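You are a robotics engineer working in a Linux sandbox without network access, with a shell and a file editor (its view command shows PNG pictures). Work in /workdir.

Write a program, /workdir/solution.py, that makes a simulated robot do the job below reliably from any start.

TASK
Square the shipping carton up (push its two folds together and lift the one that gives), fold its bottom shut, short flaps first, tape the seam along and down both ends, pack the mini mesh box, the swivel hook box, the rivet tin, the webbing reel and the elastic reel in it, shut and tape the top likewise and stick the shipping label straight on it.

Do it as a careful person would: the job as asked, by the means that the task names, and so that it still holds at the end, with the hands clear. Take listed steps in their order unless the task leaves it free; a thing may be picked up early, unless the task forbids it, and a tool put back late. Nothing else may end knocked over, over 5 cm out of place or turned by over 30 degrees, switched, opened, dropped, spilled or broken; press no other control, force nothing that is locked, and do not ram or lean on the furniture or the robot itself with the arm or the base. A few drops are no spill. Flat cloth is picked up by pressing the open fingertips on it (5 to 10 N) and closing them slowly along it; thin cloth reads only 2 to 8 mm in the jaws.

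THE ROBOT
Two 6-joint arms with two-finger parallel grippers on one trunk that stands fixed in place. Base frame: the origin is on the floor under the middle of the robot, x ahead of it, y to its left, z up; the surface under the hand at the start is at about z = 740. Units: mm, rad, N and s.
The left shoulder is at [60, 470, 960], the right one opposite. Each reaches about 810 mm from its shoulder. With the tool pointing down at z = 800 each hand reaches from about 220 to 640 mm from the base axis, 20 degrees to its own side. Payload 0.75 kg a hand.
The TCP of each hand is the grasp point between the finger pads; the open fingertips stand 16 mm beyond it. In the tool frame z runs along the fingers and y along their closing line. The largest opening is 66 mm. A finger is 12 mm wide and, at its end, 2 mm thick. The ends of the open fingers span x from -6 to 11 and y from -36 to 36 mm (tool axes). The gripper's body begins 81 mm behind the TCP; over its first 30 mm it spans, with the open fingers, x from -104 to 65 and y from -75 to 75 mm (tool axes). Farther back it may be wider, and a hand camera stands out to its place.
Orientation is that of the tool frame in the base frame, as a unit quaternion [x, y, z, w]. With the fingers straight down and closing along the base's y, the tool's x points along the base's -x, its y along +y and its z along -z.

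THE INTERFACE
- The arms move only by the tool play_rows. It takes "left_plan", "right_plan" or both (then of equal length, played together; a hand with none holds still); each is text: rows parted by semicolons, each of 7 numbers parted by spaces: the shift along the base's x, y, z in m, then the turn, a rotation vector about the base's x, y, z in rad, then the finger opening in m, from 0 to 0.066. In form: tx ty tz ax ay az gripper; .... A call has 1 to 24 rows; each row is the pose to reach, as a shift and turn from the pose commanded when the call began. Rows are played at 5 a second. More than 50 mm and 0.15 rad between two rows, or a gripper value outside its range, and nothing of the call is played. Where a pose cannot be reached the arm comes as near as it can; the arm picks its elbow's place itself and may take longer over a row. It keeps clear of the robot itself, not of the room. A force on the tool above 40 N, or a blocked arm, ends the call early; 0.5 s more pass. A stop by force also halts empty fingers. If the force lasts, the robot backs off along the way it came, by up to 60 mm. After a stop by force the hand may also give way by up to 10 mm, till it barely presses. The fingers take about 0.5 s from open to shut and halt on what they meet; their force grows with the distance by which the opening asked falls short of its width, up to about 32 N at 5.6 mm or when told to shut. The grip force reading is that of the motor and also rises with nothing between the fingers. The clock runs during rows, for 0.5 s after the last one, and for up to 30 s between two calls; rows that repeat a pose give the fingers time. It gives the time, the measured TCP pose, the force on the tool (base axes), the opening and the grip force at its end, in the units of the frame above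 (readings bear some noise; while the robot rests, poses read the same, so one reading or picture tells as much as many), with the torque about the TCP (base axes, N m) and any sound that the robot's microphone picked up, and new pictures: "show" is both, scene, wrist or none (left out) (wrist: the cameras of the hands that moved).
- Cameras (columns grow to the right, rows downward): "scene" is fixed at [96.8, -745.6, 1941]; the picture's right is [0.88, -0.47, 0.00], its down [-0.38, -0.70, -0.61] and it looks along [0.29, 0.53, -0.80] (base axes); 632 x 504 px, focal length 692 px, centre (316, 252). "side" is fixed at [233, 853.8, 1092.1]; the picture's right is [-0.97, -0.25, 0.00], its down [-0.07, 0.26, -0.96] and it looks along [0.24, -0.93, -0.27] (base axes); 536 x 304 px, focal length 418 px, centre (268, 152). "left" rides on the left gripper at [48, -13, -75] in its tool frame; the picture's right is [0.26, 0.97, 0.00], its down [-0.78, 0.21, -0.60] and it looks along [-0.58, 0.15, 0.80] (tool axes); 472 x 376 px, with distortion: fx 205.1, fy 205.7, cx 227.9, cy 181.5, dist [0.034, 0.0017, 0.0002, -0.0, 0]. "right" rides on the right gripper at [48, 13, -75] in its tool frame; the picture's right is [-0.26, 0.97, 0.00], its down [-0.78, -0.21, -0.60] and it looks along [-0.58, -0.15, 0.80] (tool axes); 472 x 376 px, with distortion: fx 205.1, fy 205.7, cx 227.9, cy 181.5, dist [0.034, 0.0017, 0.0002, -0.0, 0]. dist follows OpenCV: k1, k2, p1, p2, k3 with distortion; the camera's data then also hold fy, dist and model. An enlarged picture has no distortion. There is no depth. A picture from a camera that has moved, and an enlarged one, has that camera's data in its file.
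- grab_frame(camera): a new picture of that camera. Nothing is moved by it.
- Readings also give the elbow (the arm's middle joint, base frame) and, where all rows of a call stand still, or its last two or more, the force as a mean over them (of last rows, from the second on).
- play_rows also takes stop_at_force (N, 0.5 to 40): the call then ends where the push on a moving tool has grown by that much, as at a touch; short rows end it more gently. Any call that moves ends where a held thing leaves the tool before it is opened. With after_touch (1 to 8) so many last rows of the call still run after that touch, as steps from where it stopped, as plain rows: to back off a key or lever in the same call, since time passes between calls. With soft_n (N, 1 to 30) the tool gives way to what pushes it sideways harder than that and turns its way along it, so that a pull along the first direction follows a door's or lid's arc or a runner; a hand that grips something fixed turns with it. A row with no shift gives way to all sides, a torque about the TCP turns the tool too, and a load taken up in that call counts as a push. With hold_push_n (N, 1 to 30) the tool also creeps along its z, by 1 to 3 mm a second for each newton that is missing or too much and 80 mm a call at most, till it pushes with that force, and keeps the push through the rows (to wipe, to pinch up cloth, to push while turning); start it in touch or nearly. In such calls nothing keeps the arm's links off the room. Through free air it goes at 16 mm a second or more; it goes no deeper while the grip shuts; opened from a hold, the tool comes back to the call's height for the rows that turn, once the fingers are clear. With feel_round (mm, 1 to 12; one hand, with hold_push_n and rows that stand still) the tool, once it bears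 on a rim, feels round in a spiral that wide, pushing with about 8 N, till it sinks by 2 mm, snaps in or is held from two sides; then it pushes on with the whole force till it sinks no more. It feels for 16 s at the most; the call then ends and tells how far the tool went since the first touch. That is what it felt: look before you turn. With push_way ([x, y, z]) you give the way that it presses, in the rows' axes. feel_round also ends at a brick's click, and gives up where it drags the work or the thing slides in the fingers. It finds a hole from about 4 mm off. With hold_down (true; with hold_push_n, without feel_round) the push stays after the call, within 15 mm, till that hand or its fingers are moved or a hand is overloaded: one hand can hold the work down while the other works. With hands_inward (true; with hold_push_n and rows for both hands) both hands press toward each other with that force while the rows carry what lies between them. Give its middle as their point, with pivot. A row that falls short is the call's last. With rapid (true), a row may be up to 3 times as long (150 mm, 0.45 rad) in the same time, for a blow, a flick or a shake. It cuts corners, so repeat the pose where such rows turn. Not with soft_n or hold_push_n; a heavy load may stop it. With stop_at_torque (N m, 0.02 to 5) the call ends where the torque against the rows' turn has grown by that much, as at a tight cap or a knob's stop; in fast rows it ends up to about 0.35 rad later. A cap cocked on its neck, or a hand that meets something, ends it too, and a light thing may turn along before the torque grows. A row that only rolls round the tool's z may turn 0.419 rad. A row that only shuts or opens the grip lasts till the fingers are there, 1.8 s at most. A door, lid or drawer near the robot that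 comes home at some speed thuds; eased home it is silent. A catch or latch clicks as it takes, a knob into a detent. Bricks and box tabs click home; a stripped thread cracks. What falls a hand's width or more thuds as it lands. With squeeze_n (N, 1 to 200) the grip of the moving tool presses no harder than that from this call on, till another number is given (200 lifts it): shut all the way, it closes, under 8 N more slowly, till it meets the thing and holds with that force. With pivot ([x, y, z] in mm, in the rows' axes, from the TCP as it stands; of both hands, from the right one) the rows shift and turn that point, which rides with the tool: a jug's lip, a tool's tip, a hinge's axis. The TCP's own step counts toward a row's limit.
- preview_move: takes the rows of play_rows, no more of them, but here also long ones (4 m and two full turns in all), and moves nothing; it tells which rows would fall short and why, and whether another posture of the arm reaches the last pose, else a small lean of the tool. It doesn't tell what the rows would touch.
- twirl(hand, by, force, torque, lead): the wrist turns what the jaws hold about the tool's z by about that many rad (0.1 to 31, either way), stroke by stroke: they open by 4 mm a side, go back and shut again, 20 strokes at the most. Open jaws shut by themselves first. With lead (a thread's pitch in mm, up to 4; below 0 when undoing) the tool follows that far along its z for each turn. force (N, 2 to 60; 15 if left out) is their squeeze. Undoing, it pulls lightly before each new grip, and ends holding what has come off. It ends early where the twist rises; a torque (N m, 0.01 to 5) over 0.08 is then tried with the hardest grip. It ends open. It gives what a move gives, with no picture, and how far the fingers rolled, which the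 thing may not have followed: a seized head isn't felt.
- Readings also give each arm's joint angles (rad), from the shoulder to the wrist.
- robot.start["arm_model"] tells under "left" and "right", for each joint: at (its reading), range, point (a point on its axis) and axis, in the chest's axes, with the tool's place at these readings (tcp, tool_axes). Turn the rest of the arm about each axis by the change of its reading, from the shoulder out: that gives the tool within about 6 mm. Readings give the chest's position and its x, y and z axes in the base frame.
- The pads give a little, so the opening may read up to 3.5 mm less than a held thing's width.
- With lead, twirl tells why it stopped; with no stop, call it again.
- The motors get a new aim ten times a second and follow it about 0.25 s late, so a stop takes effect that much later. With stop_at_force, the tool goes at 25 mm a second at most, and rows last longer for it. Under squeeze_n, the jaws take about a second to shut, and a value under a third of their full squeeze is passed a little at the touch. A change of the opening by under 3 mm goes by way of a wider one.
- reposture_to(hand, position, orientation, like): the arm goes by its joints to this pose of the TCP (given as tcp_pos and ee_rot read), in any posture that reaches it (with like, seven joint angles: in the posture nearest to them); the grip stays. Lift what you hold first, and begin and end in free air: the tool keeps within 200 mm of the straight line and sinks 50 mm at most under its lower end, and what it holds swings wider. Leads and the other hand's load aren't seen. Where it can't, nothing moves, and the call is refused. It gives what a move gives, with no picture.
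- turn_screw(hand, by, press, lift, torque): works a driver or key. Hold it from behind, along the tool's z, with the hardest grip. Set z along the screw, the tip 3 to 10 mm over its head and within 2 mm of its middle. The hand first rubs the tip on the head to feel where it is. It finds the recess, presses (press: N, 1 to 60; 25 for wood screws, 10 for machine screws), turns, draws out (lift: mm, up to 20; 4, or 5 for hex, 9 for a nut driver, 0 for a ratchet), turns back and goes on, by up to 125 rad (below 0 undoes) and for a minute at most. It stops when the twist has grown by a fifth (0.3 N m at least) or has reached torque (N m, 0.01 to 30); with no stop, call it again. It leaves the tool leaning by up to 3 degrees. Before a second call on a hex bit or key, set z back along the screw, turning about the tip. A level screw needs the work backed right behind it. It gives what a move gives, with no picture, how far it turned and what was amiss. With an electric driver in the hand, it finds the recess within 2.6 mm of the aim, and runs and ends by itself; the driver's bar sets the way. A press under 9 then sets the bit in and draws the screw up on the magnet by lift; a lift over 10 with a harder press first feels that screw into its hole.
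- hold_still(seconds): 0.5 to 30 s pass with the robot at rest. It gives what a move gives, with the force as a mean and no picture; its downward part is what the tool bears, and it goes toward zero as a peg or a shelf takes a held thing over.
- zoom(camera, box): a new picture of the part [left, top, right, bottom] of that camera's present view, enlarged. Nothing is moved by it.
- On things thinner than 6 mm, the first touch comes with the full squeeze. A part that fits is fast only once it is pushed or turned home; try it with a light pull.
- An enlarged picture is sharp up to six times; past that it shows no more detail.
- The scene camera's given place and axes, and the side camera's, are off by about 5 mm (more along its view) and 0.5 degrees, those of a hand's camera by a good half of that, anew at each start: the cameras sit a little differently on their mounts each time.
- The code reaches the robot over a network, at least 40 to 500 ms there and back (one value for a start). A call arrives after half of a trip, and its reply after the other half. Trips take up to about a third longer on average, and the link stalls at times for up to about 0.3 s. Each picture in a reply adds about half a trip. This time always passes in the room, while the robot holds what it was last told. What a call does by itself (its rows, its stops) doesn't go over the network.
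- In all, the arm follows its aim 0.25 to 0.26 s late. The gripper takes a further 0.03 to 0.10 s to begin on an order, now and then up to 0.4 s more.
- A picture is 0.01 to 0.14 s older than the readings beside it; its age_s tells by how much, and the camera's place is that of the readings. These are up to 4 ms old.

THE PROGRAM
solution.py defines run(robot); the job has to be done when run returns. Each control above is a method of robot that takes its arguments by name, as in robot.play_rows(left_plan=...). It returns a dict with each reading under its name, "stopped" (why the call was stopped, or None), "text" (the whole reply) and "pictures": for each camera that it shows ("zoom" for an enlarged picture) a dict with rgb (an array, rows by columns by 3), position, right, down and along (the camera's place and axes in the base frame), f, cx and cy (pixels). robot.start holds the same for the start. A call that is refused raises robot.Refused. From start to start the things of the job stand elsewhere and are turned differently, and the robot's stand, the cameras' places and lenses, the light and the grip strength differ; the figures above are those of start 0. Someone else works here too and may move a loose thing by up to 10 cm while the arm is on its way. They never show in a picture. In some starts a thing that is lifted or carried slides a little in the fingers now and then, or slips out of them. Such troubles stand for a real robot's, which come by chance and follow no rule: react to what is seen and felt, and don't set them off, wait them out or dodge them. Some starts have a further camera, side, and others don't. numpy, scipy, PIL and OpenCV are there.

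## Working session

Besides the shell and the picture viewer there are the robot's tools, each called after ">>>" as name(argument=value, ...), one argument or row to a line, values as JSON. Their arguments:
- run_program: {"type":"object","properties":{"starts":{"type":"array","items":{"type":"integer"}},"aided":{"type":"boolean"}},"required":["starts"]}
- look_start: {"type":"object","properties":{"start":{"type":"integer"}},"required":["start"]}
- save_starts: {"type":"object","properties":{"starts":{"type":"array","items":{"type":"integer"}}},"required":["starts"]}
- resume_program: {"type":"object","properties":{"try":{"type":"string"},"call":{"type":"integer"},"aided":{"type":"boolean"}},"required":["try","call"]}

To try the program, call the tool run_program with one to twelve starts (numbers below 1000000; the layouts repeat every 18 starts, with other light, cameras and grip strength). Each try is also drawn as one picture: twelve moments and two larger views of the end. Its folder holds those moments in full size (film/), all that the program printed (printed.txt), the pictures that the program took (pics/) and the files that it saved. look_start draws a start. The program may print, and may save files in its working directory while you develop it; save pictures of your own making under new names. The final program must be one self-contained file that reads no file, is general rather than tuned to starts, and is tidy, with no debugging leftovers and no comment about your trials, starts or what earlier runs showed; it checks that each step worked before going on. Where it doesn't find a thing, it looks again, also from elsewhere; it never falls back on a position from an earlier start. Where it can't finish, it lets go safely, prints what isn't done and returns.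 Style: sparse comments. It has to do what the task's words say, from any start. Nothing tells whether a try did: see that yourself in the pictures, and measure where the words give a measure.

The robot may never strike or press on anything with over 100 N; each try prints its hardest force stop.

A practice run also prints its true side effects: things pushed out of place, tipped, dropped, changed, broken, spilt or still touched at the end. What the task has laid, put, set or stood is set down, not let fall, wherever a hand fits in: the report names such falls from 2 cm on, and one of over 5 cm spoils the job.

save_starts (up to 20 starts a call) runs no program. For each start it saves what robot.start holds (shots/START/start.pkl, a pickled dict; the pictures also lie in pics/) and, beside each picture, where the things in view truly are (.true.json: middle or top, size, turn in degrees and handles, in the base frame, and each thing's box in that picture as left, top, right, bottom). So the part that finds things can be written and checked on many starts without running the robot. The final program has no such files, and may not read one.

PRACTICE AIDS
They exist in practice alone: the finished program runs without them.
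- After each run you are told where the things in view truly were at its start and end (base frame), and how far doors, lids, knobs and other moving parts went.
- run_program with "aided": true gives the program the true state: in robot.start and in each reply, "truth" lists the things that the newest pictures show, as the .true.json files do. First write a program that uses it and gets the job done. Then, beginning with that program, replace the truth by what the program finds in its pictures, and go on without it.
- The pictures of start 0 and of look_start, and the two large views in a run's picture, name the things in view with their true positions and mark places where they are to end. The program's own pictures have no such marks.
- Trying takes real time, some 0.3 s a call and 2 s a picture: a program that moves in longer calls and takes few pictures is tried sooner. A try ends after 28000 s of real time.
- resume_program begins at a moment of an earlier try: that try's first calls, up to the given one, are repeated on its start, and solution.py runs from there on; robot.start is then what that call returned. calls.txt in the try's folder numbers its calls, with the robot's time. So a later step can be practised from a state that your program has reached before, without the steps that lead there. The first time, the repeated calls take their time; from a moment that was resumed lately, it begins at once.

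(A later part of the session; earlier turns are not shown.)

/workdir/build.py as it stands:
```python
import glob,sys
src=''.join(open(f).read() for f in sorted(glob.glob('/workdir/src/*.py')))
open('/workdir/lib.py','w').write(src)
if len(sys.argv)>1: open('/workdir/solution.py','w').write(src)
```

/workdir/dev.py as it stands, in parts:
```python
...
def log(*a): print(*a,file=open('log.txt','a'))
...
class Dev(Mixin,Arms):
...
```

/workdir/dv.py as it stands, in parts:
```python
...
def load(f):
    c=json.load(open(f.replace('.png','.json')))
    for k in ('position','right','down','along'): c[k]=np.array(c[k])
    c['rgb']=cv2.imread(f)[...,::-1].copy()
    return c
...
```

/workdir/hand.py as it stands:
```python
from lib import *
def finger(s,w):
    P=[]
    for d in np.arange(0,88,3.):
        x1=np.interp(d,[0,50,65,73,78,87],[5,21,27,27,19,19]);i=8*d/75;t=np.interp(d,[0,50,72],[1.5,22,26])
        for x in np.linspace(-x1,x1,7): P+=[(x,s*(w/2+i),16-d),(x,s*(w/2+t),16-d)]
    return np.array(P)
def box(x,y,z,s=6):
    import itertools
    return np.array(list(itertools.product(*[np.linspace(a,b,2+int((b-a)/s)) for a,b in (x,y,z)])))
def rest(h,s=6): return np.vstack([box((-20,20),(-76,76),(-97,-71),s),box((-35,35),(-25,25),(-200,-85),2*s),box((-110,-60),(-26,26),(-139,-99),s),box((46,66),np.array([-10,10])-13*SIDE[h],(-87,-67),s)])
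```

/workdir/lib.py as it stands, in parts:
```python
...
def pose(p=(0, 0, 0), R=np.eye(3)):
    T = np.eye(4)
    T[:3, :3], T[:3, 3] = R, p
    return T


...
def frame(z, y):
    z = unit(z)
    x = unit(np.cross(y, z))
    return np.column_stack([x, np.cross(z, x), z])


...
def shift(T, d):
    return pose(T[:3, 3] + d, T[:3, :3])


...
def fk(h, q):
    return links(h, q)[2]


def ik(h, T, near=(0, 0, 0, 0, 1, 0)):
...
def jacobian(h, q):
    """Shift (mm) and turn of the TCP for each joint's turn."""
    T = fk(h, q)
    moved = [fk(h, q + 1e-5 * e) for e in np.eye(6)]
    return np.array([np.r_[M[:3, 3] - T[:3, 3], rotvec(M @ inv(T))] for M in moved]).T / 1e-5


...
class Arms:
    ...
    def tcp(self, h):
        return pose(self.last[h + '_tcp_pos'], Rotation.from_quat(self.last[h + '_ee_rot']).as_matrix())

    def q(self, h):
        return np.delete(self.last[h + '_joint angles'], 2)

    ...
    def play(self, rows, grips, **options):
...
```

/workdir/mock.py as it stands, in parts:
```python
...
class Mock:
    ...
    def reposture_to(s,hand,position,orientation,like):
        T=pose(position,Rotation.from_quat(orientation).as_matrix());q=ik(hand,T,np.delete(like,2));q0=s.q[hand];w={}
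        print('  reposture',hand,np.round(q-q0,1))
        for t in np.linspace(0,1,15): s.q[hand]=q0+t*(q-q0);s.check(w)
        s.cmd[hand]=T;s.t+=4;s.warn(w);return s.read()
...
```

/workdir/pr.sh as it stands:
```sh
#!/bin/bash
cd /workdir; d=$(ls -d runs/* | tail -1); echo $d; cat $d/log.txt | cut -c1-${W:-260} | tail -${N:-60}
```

View /workdir/v/a.png

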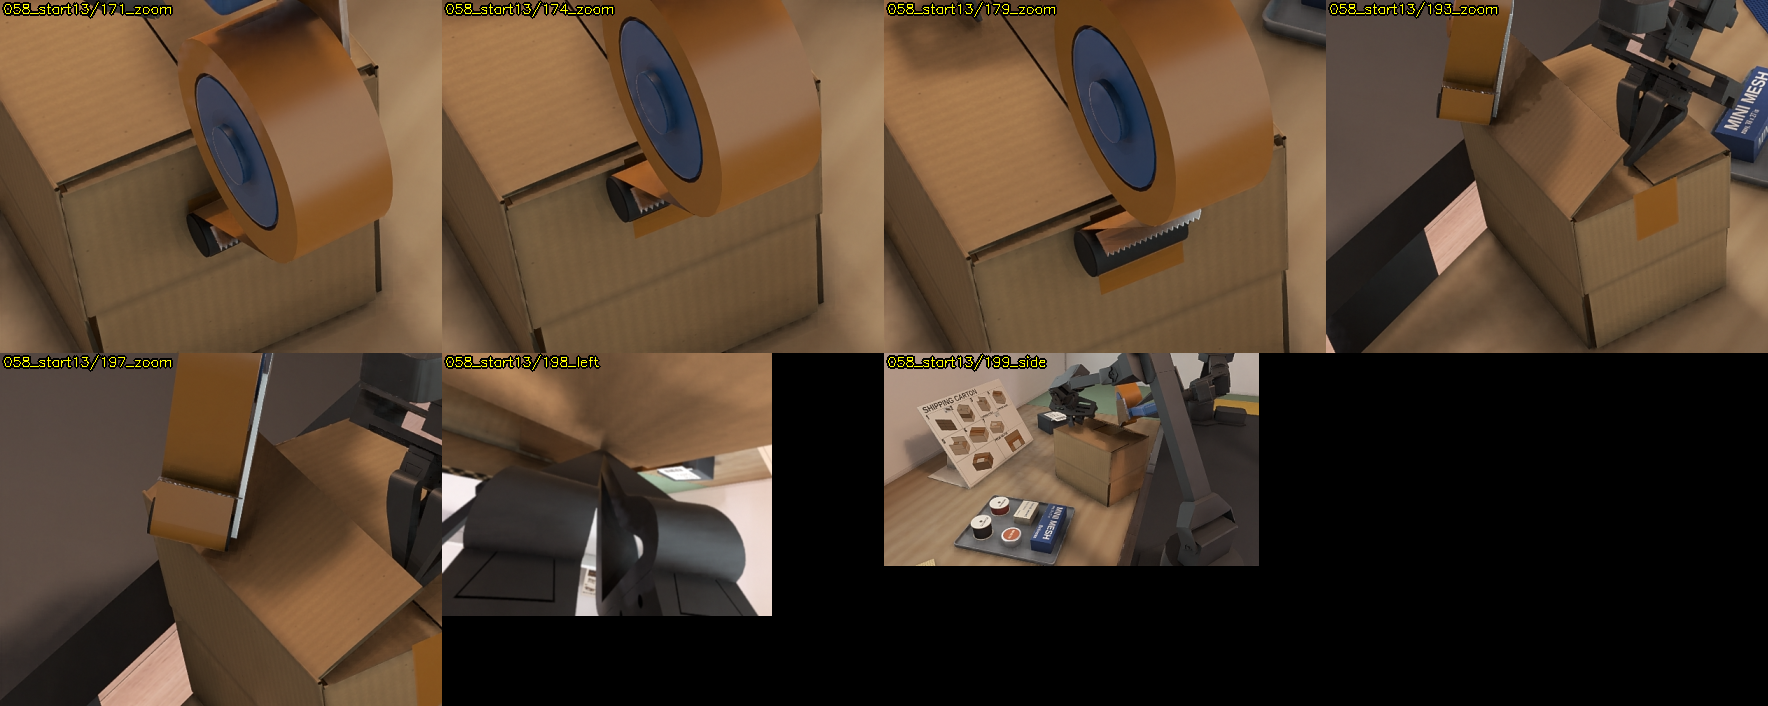

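```bash
cd /workdir
ls runs/*/track.pkl runs/02[0-4]*/ 2>/dev/null | head -40; sed -n 76,90p old/dev.py; python3 -c "
import pickle;print(pickle.load(open('/workdir/shots/13/start.pkl','rb'))['text'][:1500])"
```

```text
runs/019_start13/track.pkl
runs/020_start13/track.pkl
runs/021_start13/track.pkl
runs/021_start2/track.pkl

runs/020_start13/:
calls.txt
film
film.png
log.txt
mark_95.pkl
mark_set.pkl
pics
printed.txt
solution.py
track.pkl

runs/021_start13/:
calls.txt
film
film.png
pics
printed.txt
solution.py
track.pkl

runs/021_start2/:
calls.txt
film
film.png
pics
printed.txt
solution.py
track.pkl

runs/022_start13/:
calls.txt
film
film.png
log.txt
_play=Bot.play
def _p(s,rows,**kw):
    before={h:(s.cmd[h],s.q(h)) for h in rows}
    ok=_play(s,rows,**kw)
    with open('track.pkl','ab') as f:
        for h in rows: pickle.dump(dict(h=h,ok=ok,c0=before[h][0],q0=before[h][1],rows=[T for T,g in rows[h]],q=s.q(h),F=s.last[h+'_wrist_force'],M=s.last[h+'_moment'],g=s.last[h+'_grip_width']),f)
    return ok
Dev.play=_p
def _go(s,h,T,like=None):
    kw={} if like is None else dict(like=[float(x) for x in np.insert(like,2,0)])
    s.last=s.r.reposture_to(hand=h,position=list(T[:3,3]),orientation=list(Rot.from_matrix(T[:3,:3]).as_quat()),**kw);s.cmd[h]=T
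    if s.last['stopped']: log('GO STOP',s.last['stopped'])
Dev.go=_go
rad=np.radians
def cframe(c): return pose([*c['centre'][:2],740],Rz(rad(c['yaw'])))
clock: 0.0
left_tcp_pos: [471.4, 362.5, 979.3]
left_ee_rot: [0.001, 1.0, 0.003, -0.007]
left_wrist_force: [0.1, -0.1, -0.6]
left_moment: [-0.03, 0.03, 0.04]
left_grip_width: 66.1
left_grasp_force: 0.1
left_joint angles: [0.257, 0.257, 0.0, 1.503, -0.002, 1.398, 0.255]
left_elbow: [189.2, 437.3, 1234.2]
right_tcp_pos: [284.4, -48.0, 1067.1]
right_ee_rot: [-0.004, 1.0, -0.007, -0.004]
right_wrist_force: [0.5, 0.8, -1.4]
right_moment: [0.01, -0.01, 0.01]
right_grip_width: 66.1
right_grasp_force: 0.0
right_joint angles: [1.082, 0.469, 0.0, 0.88, 0.002, 1.81, 1.075]
right_elbow: [149.1, -304.3, 1200.9]
chest position: [-0.2, 0.0, 960.1]
chest axes: [[1.0, 0.0, 0.0], [0.0, 1.0, 0.0], [0.0, 0.0, 1.0]]
```

```bash
cd /workdir && cat > solution.py <<'E'
import sys
sys.path.insert(0,'/workdir')
from tp import *
@guard
def run(robot):
    b=Dev(robot);D=[];rng=np.random.default_rng(1)
    def rec(tag,hs=both):
        for h in hs: D.append(dict(h=h,tag=tag,c=b.cmd[h],q=b.q(h),T=b.tcp(h),F=b.last[h+'_wrist_force'],M=b.last[h+'_moment']))
    def go(h,T):
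        b.last=robot.reposture_to(hand=h,position=list(T[:3,3]),orientation=list(Rotation.from_matrix(T[:3,:3]).as_quat()));b.cmd[h]=T;rec('go',[h])
    for P in (dict(left=pose([400,250,1000],frame(-Z,Y)),right=pose([500,-150,1130],frame([.42,.64,-.64],[.84,-.54,0]))),
              dict(left=pose([420,150,950],frame([.5,-.4,-.7],[.5,.8,0])),right=pose([330,-300,950],frame([0,.3,-.9],Y)))):
        for h in both: go(h,P[h])
        log(b.last['text'][:1200]) if not D[2:] else 0
        for i in range(16):
            row={h:fk(h,ik(h,b.cmd[h],b.q(h))+rng.normal(size=6)*(.006 if i%2 else .03)) for h in both}
            b.play([row,row,row],dict(left=66,right=66));rec('mv')
        log(b.last['text'][:1500]) if len(D)<40 else 0
    go('right',pose([270,-200,790],frame(-Z,Y)))
    for i,d in enumerate([(0,0,-30),(0,0,-8),(0,0,-6),(0,0,-6),(10,0,0),(-20,0,0),(10,12,0),(0,-24,0),(0,12,8),(0,0,8),(0,0,20)]):
        row=dict(right=shift(b.cmd['right'],np.array(d)));b.play([row]*3,dict(right=30));rec('tb',['right'])
    pickle.dump(D,open('cal.pkl','wb'))
E
FRESH=1 python3 mock.py 2>&1 | tail -3
```

```text
TypeError: Mock.reposture_to() missing 1 required positional argument: 'like'

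t 0 calls 1
```

>>> run_program(
  starts=[13],
  aided=true,
)

```text
start 13: the program ran to its end; ended at 59 s after 48 calls; force stops 1, the hardest at 44 N; side effects: none; picture: runs/059_start13/film.png
truly, at the start (base frame, mm): shipping carton middle [465.0, 38.0, 742.0], turned -100.0 degrees; mini mesh box middle [406.0, 343.0, 762.0], turned 97.0 degrees; shipping carton inside top [421.0, 46.0, 828.0], turned -100.0 degrees; swivel hook box middle [496.0, 309.0, 757.0], turned 97.0 degrees; rivet tin middle [484.0, 410.0, 756.0], turned 97.0 degrees; webbing reel middle [583.0, 314.0, 759.0], turned 97.0 degrees; elastic reel middle [571.0, 413.0, 765.0], turned 97.0 degrees; shipping label middle [672.0, -316.0, 815.0], turned -122.0 degrees; picking tray middle [496.0, 354.0, 746.0], turned 97.0 degrees; shipping carton back bottom flap middle [342.0, -112.0, 752.0], turned to 0.0 degrees (shut 90.0, open 0.0); shipping carton front bottom flap middle [373.0, 55.0, 742.0], turned to 0.0 degrees (shut 90.0, open 0.0); shipping carton back wall middle [435.0, -129.0, 752.0], turned to 178.0 degrees (shut 90.0, open 0.0); shipping carton left bottom flap middle [383.0, 89.0, 749.0], turned to 0.0 degrees (shut 90.0, open 0.0); shipping carton left wall middle [471.0, 73.0, 749.0], turned to 2.0 degrees (shut 90.0, open 0.0); shipping carton left top flap middle [560.0, 57.0, 749.0], turned to 0.0 degrees (shut 90.0, open 0.0); shipping carton back top flap middle [527.0, -146.0, 752.0], turned to 0.0 degrees (shut 90.0, open 0.0)
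truly, at the end (base frame, mm): shipping carton middle [465.0, 39.0, 742.0], turned -100.0 degrees; mini mesh box middle [406.0, 343.0, 762.0], turned 97.0 degrees; shipping carton inside top [421.0, 47.0, 828.0], turned -100.0 degrees; swivel hook box middle [496.0, 309.0, 757.0], turned 97.0 degrees; rivet tin middle [484.0, 410.0, 756.0], turned 97.0 degrees; webbing reel middle [583.0, 314.0, 759.0], turned 97.0 degrees; elastic reel middle [571.0, 413.0, 765.0], turned 97.0 degrees; shipping label middle [672.0, -316.0, 815.0], turned -122.0 degrees; shipping carton back bottom flap middle [343.0, -112.0, 752.0], turned to 0.0 degrees (shut 90.0, open 0.0); shipping carton back wall middle [435.0, -128.0, 752.0], turned to 178.0 degrees (shut 90.0, open 0.0); blue tape gun middle [433.0, -377.0, 769.0], turned -5.0 degrees; shipping carton back top flap middle [528.0, -145.0, 752.0], turned to 0.0 degrees (shut 90.0, open 0.0); shipping carton front bottom flap middle [373.0, 55.0, 742.0], turned to 0.0 degrees (shut 90.0, open 0.0); shipping carton left wall middle [472.0, 73.0, 749.0], turned to 2.0 degrees (shut 90.0, open 0.0); shipping carton left bottom flap middle [383.0, 89.0, 749.0], turned to 0.0 degrees (shut 90.0, open 0.0); shipping carton left top flap middle [560.0, 58.0, 749.0], turned to 0.0 degrees (shut 90.0, open 0.0)
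truly, parts that move: shipping carton back bottom flap turns from 90 (shut) to 0 (open) degrees: 0 at the start, 0 to 0 on the way, 0 at the end; shipping carton front bottom flap turns from 90 (shut) to 0 (open) degrees: 0 at the start, 0 to 0 on the way, 0 at the end; shipping carton back wall turns from 90 (shut) to 0 (open) degrees: 178 at the start, 178 to 178 on the way, 178 at the end; shipping carton left bottom flap turns from 90 (shut) to 0 (open) degrees: 0 at the start, 0 to 0 on the way, 0 at the end; shipping carton left wall turns from 90 (shut) to 0 (open) degrees: 2 at the start, 2 to 2 on the way, 2 at the end; shipping carton left top flap turns from 90 (shut) to 0 (open) degrees: 0 at the start, 0 to 0 on the way, 0 at the end; shipping carton back top flap turns from 90 (shut) to 0 (open) degrees: 0 at the start, 0 to 0 on the way, 0 at the end; shipping carton front top flap turns from 90 (shut) to 0 (open) degrees: 0 at the start, 0 to 0 on the way, 0 at the end
```

```bash
cd /workdir && ./pr.sh | cut -c1-420 | grep -v -E '^(left|chest)'; cat > t.py <<'E'
from tp import *
import glob
D=pickle.load(open(sorted(glob.glob('runs/*/cal.pkl'))[-1],'rb'))
for h in both:
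    d=[x for x in D if x['h']==h]
    E=np.array([ik(h,x['c'],x['q'])-ik(h,x['T'],x['q']) for x in d])*1000
    Tq=np.array([-jacobian(h,x['q']).T@np.r_[x['F'],np.array(x['M'])*1000]/1000 for x in d])
    m=np.array([x['tag']!='go' for x in d])[1:];dE,dT=np.diff(E,axis=0)[m],np.diff(Tq,axis=0)[m]
    k=(dE*dT).sum(0)/(dE*dE).sum(0)*1000;print(h,'K',k,'res mrad',((dT/k*1000-dE).std(0)),'dE',dE.std(0))
    for x,e,t in list(zip(d,E,Tq))[::(3 if h=='left' else 2)]: print(x['tag'],e,t/k*1000-e)
E
python3 t.py
```

```text
runs/059_start13
clock: 2.9
right_tcp_pos: [503.4, -148.3, 1112.9]
right_ee_rot: [0.8, 0.44, 0.358, -0.197]
right_wrist_force: [8.0, 4.5, 2.6]
right_moment: [-0.13, 0.08, 0.08]
right_grip_width: 66.1
right_grasp_force: 0.0
right_joint angles: [0.494, 0.183, 0.0, 1.382, 0.499, 0.867, 2.445]
right_elbow: [159.7, -415.2, 1243.6]
clock: 21.6
right_tcp_pos: [505.3, -148.9, 1146.7]
right_ee_rot: [0.797, 0.396, 0.405, -0.213]
right_wrist_force: [-6.0, -3.5, -3.9]
right_mean force: [-6.26, -3.41, -3.38]
right_moment: [0.14, -0.15, -0.06]
right_grip_width: 66.1
right_grasp_force: 0.0
right_joint angles: [0.496, 0.131, 0.0, 1.395, 0.522, 0.787, 2.505]
right_elbow: [149.6, -419.9, 1250.0]
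right joints allow a turn about the tool's z of: [0.524, -5.585]
STOP 49.5 stopped in row 3 (right hand): the force on the tool passed its limit at 44 N (the readings are from after the stop); th
left K [32.7 51.2 63.2  0.9 29.   3.4] res mrad [ 10.6   7.4  14.4 150.7  19.4  11.6] dE [3.1 8.4 5.1 9.1 5.2 8.4]
go [ -0.1 -28.    0.2   1.    3.4   7.7] [  -8.3   28.1   35.3 -120.4   58.2  -10.9]
mv [  0.5 -24.7 -11.1   1.6   3.9   1. ] [ 3.6  7.6 15.5 81.4 24.1  2.5]
mv [ 2.6 -7.6 -5.  -6.1 -0.8 -0.4] [  -9.1    4.1  -17.2 -287.8  -25.5  -16.9]
mv [  6.  -11.6  -8.4   3.8  -2.7   5.4] [  0.5  -3.9 -26.7  99.5 -42.1  -7.2]
mv [ -1.9 -25.3 -14.6   0.9   1.   -3.9] [   1.4    1.9    1.9 -115.    -2.1   -4. ]
mv [ -1.2 -26.8 -15.5   2.7   3.7   2.4] [-5.1  8.3 11.8  2.8  4.6 -0.8]
mv [  1.5 -17.1 -10.2  -7.1   4.8  -2.7] [ 1.3  1.2 30.5 45.2 24.4 -1.3]
mv [ -2.2 -20.7 -15.9 -17.   -7.3  13.7] [-13.2 -12.6  -3.5 -15.8  -5.9   2.9]
mv [  0.2 -26.5  -3.9   5.1  -6.8  -9.1] [  -8.8   -2.8   -5.8 -122.1    9.6    2. ]
mv [ -0.2 -27.9  -9.  -14.8  -2.6  12.9] [-13.4  -7.7 -16.8 -63.7 -10.9   4.4]
mv [ -5.7  -5.2 -14.3  16.9  -7.3 -22.7] [ 17.1   4.8  -9.7 -47.1 -23.3  15.7]
mv [ -6.8  -4.1 -15.5   5.   -2.9  -1.2] [  5.    0.3 -15.3 -27.7 -30.1  13.4]
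right K [ 49.5  73.8 210.8  10.8  88.4  -0.6] res mrad [ 7.7 19.1  5.5 21.6 14.7 92.4] dE [10.2 10.5 11.3  5.7  6.9  6.8]
go [  0.4 -29.8   0.2   2.8  -7.1  13.4] [   9.7   28.2   10.2  -15.    24.4 -106.4]
mv [ -5.6 -13.4 -10.2   1.4   5.4   0.9] [  9.3  16.9  15.4 -12.3   3.6 -21.9]
mv [ -5.  -26.2 -14.    8.5   0.9 -10.4] [ 4.7  5.4 12.7 -8.9  1.8 87.4]
mv [ -2.7 -22.4  -8.9  11.8   0.5 -10.8] [  5.4   7.5   9.3  -2.7   4.1 -68.8]
mv [  1.3 -27.8  -1.5   3.1  -2.8  -4. ] [ 14.8  24.1   9.8 -17.   18.5  63. ]
mv [-2.7 -7.6 -8.7  2.4 -3.2  3.4] [  2.1  14.6   8.9   0.7   1.  -75.2]
mv [ -2.4  -9.9 -14.2   6.4  -2.   -1.9] [ -4.8   1.5   5.   20.  -12.3 -72.5]
mv [ -3.4 -26.4  -5.7   8.6   1.7  -9.1] [10.2 14.2  6.6 -5.7  3.8 39.4]
mv [ -3.9  -1.1 -26.8   4.2   2.9   3.5] [ -2.3  -7.4  16.1  17.3 -16.8   1.1]
mv [  9.8 -18.8  -3.8  -3.4  -1.8  12. ] [  0.5  21.   13.1  -6.8  13.3 -14.3]
mv [  1.7 -17.4 -17.5   1.9  -4.6   8.1] [-0.8  4.  14.5  6.5  4.3 19.6]
mv [  2.2   2.9 -20.5   6.6  -1.5   4.3] [-14.2  -6.   11.4   2.  -12.3 -35.1]
mv [  0.6  -9.3 -12.5   5.8  -3.3  -1.1] [ -9.9   6.5   3.2  20.6 -10.8 -46.3]
mv [  3.4  -3.1 -13.3   7.2  -1.5  -2.6] [-10.7  -1.3   5.4  14.2  -6.8   9. ]
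mv [  2.1  -3.  -11.5  -0.3  -6.3  -1.3] [-11.3   2.9   5.1   4.8  -5.2  63.3]
mv [ -1.1 -19.3  -3.6   5.2  -0.1   0.8] [  6.1  18.3  12.3 -28.4  11.5 -13.8]
mv [  0.6 -14.1  -8.    5.9   9.4  -3.8] [  9.   16.2  17.2 -29.4   5.4  29.4]
go [ 1.9 -2.2  3.  -7.5 -4.5  7.8] [ 3.2 14.9  2.3 14.7  7.2 -6.4]
tb [  1.1  14.1   2.3  -5.1 -16.1   5.4] [ 10.1  79.3   3.6   4.2   1.4 -71.5]
tb [ -0.3  18.1  -1.8  -1.7 -12.    5.1] [   0.3   40.1   -1.8    7.6   -7.2 -306. ]
tb [ 21.3  10.9  14.4   0.3 -12.5   5. ] [  21.9   58.    -2.9   59.9   11.3 -151.8]
tb [-20.9   9.5  16.8  -3.   -1.9 -14.4] [ 12.   60.8   1.6 -16.4  10.7 -90.4]
tb [ -2.9 -16.8  -6.4  -2.4  12.   -6.8] [ -1.6   3.8   6.4 -11.6  -7.4  89.2]
```

```bash
cd /workdir && ls && wc -l src/*.py *.py
```

```text
__pycache__
build.py
cm.sh
dev.py
dv.py
fl.py
hand.py
last.sh
lay.py
lib.py
mock.py
mont.py
old
pics
plan.py
pr.sh
pr2.sh
resume.pkl
runs
shots
solution.py
sq.py
src
start0
t.py
tp.py
v
  170 src/a_geom.py
  145 src/b_motion.py
    4 build.py
   56 dev.py
   22 dv.py
   49 fl.py
   11 hand.py
    6 lay.py
  315 lib.py
   59 mock.py
   18 mont.py
   19 plan.py
   22 solution.py
   89 sq.py
   10 t.py
   51 tp.py
 1046 total
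```

```bash
cd /workdir && cat src/a_geom.py src/b_motion.py
```

```text
"""Squares a flat carton, tapes its bottom, packs it, tapes its top and labels it."""
import cv2
import numpy as np
from scipy.optimize import least_squares
from scipy.spatial.transform import Rotation

TABLE = 740.
X, Y, Z = np.eye(3)
rad, deg = np.radians, np.degrees
norm, inv = np.linalg.norm, np.linalg.inv


class Failed(Exception):
    pass


# ---------------------------------------------------------------- geometry

def unit(v):
    return np.asarray(v, float) / norm(v)


def rot(v):
    return Rotation.from_rotvec(v).as_matrix()


def rotvec(R):
    return Rotation.from_matrix(R[:3, :3]).as_rotvec()


def Ry(a):
    c, s = np.cos(a), np.sin(a)
    return np.array([[c, 0, s], [0, 1, 0], [-s, 0, c]])


def Rz(a):
    c, s = np.cos(a), np.sin(a)
    return np.array([[c, -s, 0], [s, c, 0], [0, 0, 1]])


def wrap(a, period=2 * np.pi):
    return (a + period / 2) % period - period / 2


def pose(p=(0, 0, 0), R=np.eye(3)):
    T = np.eye(4)
    T[:3, :3], T[:3, 3] = R, p
    return T


def flat(x, y, yaw, z=TABLE):
    return pose([x, y, z], Rz(yaw))


def heading(T):
    return np.arctan2(T[1, 0], T[0, 0])


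def apply(T, P):
    return np.asarray(P, float) @ T[:3, :3].T + T[:3, 3]


def frame(z, y):
    z = unit(z)
    x = unit(np.cross(y, z))
    return np.column_stack([x, np.cross(z, x), z])


def tips(p, R):
    """Tool pose with the point between the fingertips at p."""
    return pose(np.asarray(p, float) - 16 * R[:, 2], R)


def shift(T, d):
    return pose(T[:3, 3] + d, T[:3, :3])


def up(T, z):
    return shift(T, Z * z)


def back(T, d):
    return shift(T, -d * T[:3, 2])


def apart(A, B):
    return norm(B[:3, 3] - A[:3, 3]), norm(rotvec(B[:3, :3] @ A[:3, :3].T))


def blend(A, B, t):
    return pose(A[:3, 3] + t * (B[:3, 3] - A[:3, 3]), rot(t * rotvec(B[:3, :3] @ A[:3, :3].T)) @ A[:3, :3])


# ---------------------------------------------------------------- kinematics

SIDE = {'left': 1, 'right': -1}
LIMITS = np.array([[-3.05, 3.05], [-1.815, 1.22], [0.035, 3.107], [-3.05, 3.05], [-1.83, 2.2], [-3.05, 3.05]])
UPPER, FORE, HAND, CRANK = 305.9, 300., 200., 0.1974


def shoulder(h):
    return np.array([60, 470 * SIDE[h], 960.])


def links(h, q):
    """Elbow, wrist and tool pose at the joint angles q."""
    s = -SIDE[h]
    A = Rz(s * q[0])
    elbow = shoulder(h) + A @ Ry(q[1] + CRANK)[:, 2] * UPPER
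    B = A @ Ry(q[1] + q[2])
    wrist = elbow + B[:, 2] * FORE
    R = B @ Rz(s * q[3]) @ Ry(q[4]) @ Rz(s * q[5])
    return elbow, wrist, pose(wrist + R[:, 2] * HAND, R)


def fk(h, q):
    return links(h, q)[2]


def ik(h, T, near=(0, 0, 0, 0, 1, 0)):
    s = -SIDE[h]
    d = T[:3, 3] - T[:3, 2] * HAND - shoulder(h)
    n = norm(d)
    if not 60 < n < UPPER + FORE - 1:
        return None
    turn, lean = np.arctan2(d[1], d[0]), np.arctan2(np.hypot(d[0], d[1]), d[2])
    a = lean - np.arccos((UPPER ** 2 + n * n - FORE ** 2) / (2 * UPPER * n))
    f = lean + np.arccos((FORE ** 2 + n * n - UPPER ** 2) / (2 * FORE * n))
    M = (Rz(turn) @ Ry(f)).T @ T[:3, :3]
    both = [np.array([s * turn, a - CRANK, f - a + CRANK, s * np.arctan2(k * M[1, 2], k * M[0, 2]),
                      k * np.arccos(np.clip(M[2, 2], -1, 1)), s * np.arctan2(k * M[2, 1], -k * M[2, 0])]) for k in (1, -1)]
    return min(both, key=lambda q: np.abs(q - near)[3:5].sum())


def ease(h, q):
    """How far a posture is from the joint limits, full stretch and a straight wrist (rad)."""
    if q is None:
        return -1.
    return min((q - LIMITS[:, 0]).min(), (LIMITS[:, 1] - q).min(), q[2] - CRANK - .2, abs(q[4]) - .15)


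def trace(h, q, poses):
    """The last posture and the least ease on the straight way through these poses."""
    worst, last = 9., fk(h, q)
    for T in poses:
        d, a = apart(last, T)
        n = int(max(d / 30, a / .12)) + 1
        for i in range(n):
            nxt = ik(h, blend(last, T, (i + 1) / n), q)
            if nxt is None or np.abs(nxt - q).max() > 1:
                return q, -1.
            q, worst = nxt, min(worst, ease(h, nxt))
        last = T
    return q, worst


def posture(h, poses, near=(0, 0, 0, 0, 1, 0)):
    """The better wrist posture to begin this path in, and the least ease along the path."""
    q = ik(h, poses[0], near)
    if q is None:
        return None, -1.
    other = np.r_[q[:3], wrap(q[3] + np.pi), -q[4], wrap(q[5] + np.pi)]
    return max(((p, trace(h, p, poses)[1]) for p in (q, other)), key=lambda c: min(c[1], .1))


def jacobian(h, q):
    """Shift (mm) and turn of the TCP for each joint's turn."""
    T = fk(h, q)
    moved = [fk(h, q + 1e-5 * e) for e in np.eye(6)]
    return np.array([np.r_[M[:3, 3] - T[:3, 3], rotvec(M @ inv(T))] for M in moved]).T / 1e-5


# ---------------------------------------------------------------- motion

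def friction(h, q):
    """How far each joint trails its command (rad)."""
    reach = norm((links(h, q)[1] - shoulder(h))[:2])
    return np.array([2.2, 1 + .029 * reach, 7, 3.5, 3.2, 2.4]) / 1000


def give(h, q, force, at):
    """How far each joint yields while this point of the tool frame exerts the force (rad)."""
    if not np.any(force):
        return np.zeros(6)
    wrench = np.r_[force, np.cross(fk(h, q)[:3, :3] @ at, force)]
    return jacobian(h, q).T @ wrench / np.array([70, 250, 220, 55, 60, 10]) / 1000


class Arms:
    """Moves the hands by absolute poses and makes up for the joints' friction."""

    def __init__(self, robot):
        self.robot, self.last = robot, robot.start
        self.grip = {h: min(66., self.width(h)) for h in SIDE}
        self.load = {}
        for h in SIDE:
            self.carry(h)
        self.rest()

    def carry(self, h, weight=0., middle=(0, 0, 0), nose=(0, 0, 16)):
        """Notes what the hand holds: its weight, its middle and the point that it presses with (tool frame)."""
        self.load[h] = weight, middle, nose

    def sag(self, h, q, force=0):
        weight, middle, nose = self.load[h]
        return give(h, q, weight * Z, middle) + give(h, q, force, nose)

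    def rest(self):
        self.cmd = {h: self.tcp(h) for h in SIDE}
        self.goal = dict(self.cmd)
        self.drag = {h: np.zeros(6) for h in SIDE}
        self.force = {h: np.zeros(3) for h in SIDE}

    def tcp(self, h):
        return pose(self.last[h + '_tcp_pos'], Rotation.from_quat(self.last[h + '_ee_rot']).as_matrix())

    def q(self, h):
        return np.delete(self.last[h + '_joint angles'], 2)

    def width(self, h):
        return self.last[h + '_grip_width']

    def lag(self, h):
        return self.tcp(h)[:3, 3] - self.goal[h][:3, 3]

    def play(self, rows, grips, **options):
        fine, last = [], self.cmd
        for row in rows:
            n = 1 + int(max(max(d / 48, a / .145) for d, a in (apart(last[h], T) for h, T in row.items())))
            fine += [{h: blend(last[h], T, (i + 1) / n) for h, T in row.items()} for i in range(n)]
            last = row
        for part in np.array_split(fine, (len(fine) + 23) // 24):
            plans = {h + '_plan': ';'.join(' '.join('%.5f' % v for v in np.r_[
                (row[h][:3, 3] - self.cmd[h][:3, 3]) / 1000, rotvec(row[h] @ inv(self.cmd[h])), grips[h] / 1000])
                for row in part) for h in grips}
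            self.last = self.robot.play_rows(**plans, **options)
            self.grip.update(grips)
            if self.last['stopped']:
                self.rest()
                return False
            self.cmd = {**self.cmd, **part[-1]}
        return True

    def move(self, left=None, right=None, gl=None, gr=None, fl=None, fr=None, step=40., turn=.13, hold=0, press=(),
             **options):
        """Goes through the poses given for each hand, with opening gl, gr and exerting the force fl, fr.
        The hands named in press are meant to end short of their poses."""
        paths, grips, forces = {}, {}, {}
        for h, T, g, f in (('left', left, gl, fl), ('right', right, gr, fr)):
            if T is not None or g is not None or f is not None:
                paths[h] = T if isinstance(T, list) else [self.goal[h] if T is None else T]
                grips[h] = self.grip[h] if g is None else g
                forces[h] = f if isinstance(f, list) else [self.force[h] if f is None else f * np.ones(3)]
        before = {h: self.q(h) for h in paths}
        last = {h: (self.goal[h], self.force[h]) for h in paths}
        q = {h: ik(h, self.goal[h], before[h]) for h in paths}
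        q = {h: before[h] if q[h] is None else q[h] for h in paths}
        drag, rows = dict(self.drag), []
        for k in range(max(map(len, [*paths.values(), *forces.values()]))):
            nxt = {h: (paths[h][min(k, len(paths[h]) - 1)], forces[h][min(k, len(forces[h]) - 1)]) for h in paths}
            n = 1 + int(max(max(*np.divide(apart(last[h][0], nxt[h][0]), [step, turn]), norm(nxt[h][1] - last[h][1]) / 3)
                            for h in paths) - 1e-3)
            for t in np.arange(1, n + 1) / n:
                row = {}
                for h in paths:
                    new = ik(h, blend(last[h][0], nxt[h][0], t), q[h])
                    if new is None or np.abs(new - q[h]).max() > 2 or (new < LIMITS[:, 0]).any() or (new > LIMITS[:, 1]).any():
                        raise Failed('the %s hand cannot reach %s' % (h, nxt[h][0][:3, 3].round()))
                    drag[h] = np.clip(drag[h] + (new - q[h]) / .002, -1, 1)
                    load = self.sag(h, new, last[h][1] + t * (nxt[h][1] - last[h][1]))
                    q[h], row[h] = new, fk(h, new + drag[h] * friction(h, new) + load)
                rows.append(row)
            last = nxt
        if not self.play(rows + rows[-1:] * hold, grips, **options):
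            return False
        self.drag = drag
        for h in paths:
            self.goal[h], self.force[h] = last[h]
            if h not in press and not self.force[h].any():
                self.anchor(h, before[h])
        return True

    def anchor(self, h, before):
        """Takes the commanded pose anew from the readings, as relative moves drift."""
        q = self.q(h)
        band, sag, aim = friction(h, q), self.sag(h, q), ik(h, self.cmd[h], q)
        drag = self.drag[h] if aim is None else np.clip((aim - sag - q) / band, -1, 1)
        slid = (np.abs(self.drag[h]) == 1) & (np.abs(q - before) > .004)
        self.drag[h] = np.where(slid, self.drag[h], drag)
        self.cmd[h], self.goal[h] = fk(h, q + self.drag[h] * band + sag), self.tcp(h)

    def settle(self, left=None, right=None, tol=1.8, tries=3, **options):
        for _ in range(tries):
            off = {h: T for h, T in (('left', left), ('right', right))
                   if T is not None and np.any(np.array(apart(T, self.tcp(h))) > [tol, .02])}
            if not off or not self.move(**off, **options):
                break

    def swing(self, h, T, then=()):
        """Goes through free air to a pose, in a posture from which the poses in then can be followed."""
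        q, least = trace(h, self.q(h), [T, *then])
        start, best = posture(h, [T, *then], self.q(h))
        if best < 0:
            raise Failed('the %s hand cannot reach %s' % (h, T[:3, 3].round()))
        if least > min(.02, best - .01):
            return self.move(**{h: T})
        before = self.q(h)
        self.last = self.robot.reposture_to(hand=h, position=list(T[:3, 3]), like=list(np.insert(start, 2, 0)),
                                            orientation=list(Rotation.from_matrix(T[:3, :3]).as_quat()))
        if self.last['stopped']:
            self.rest()
            return False
        self.cmd[h], self.drag[h] = T, np.sign(start - before)
        self.anchor(h, before)
        return True
```

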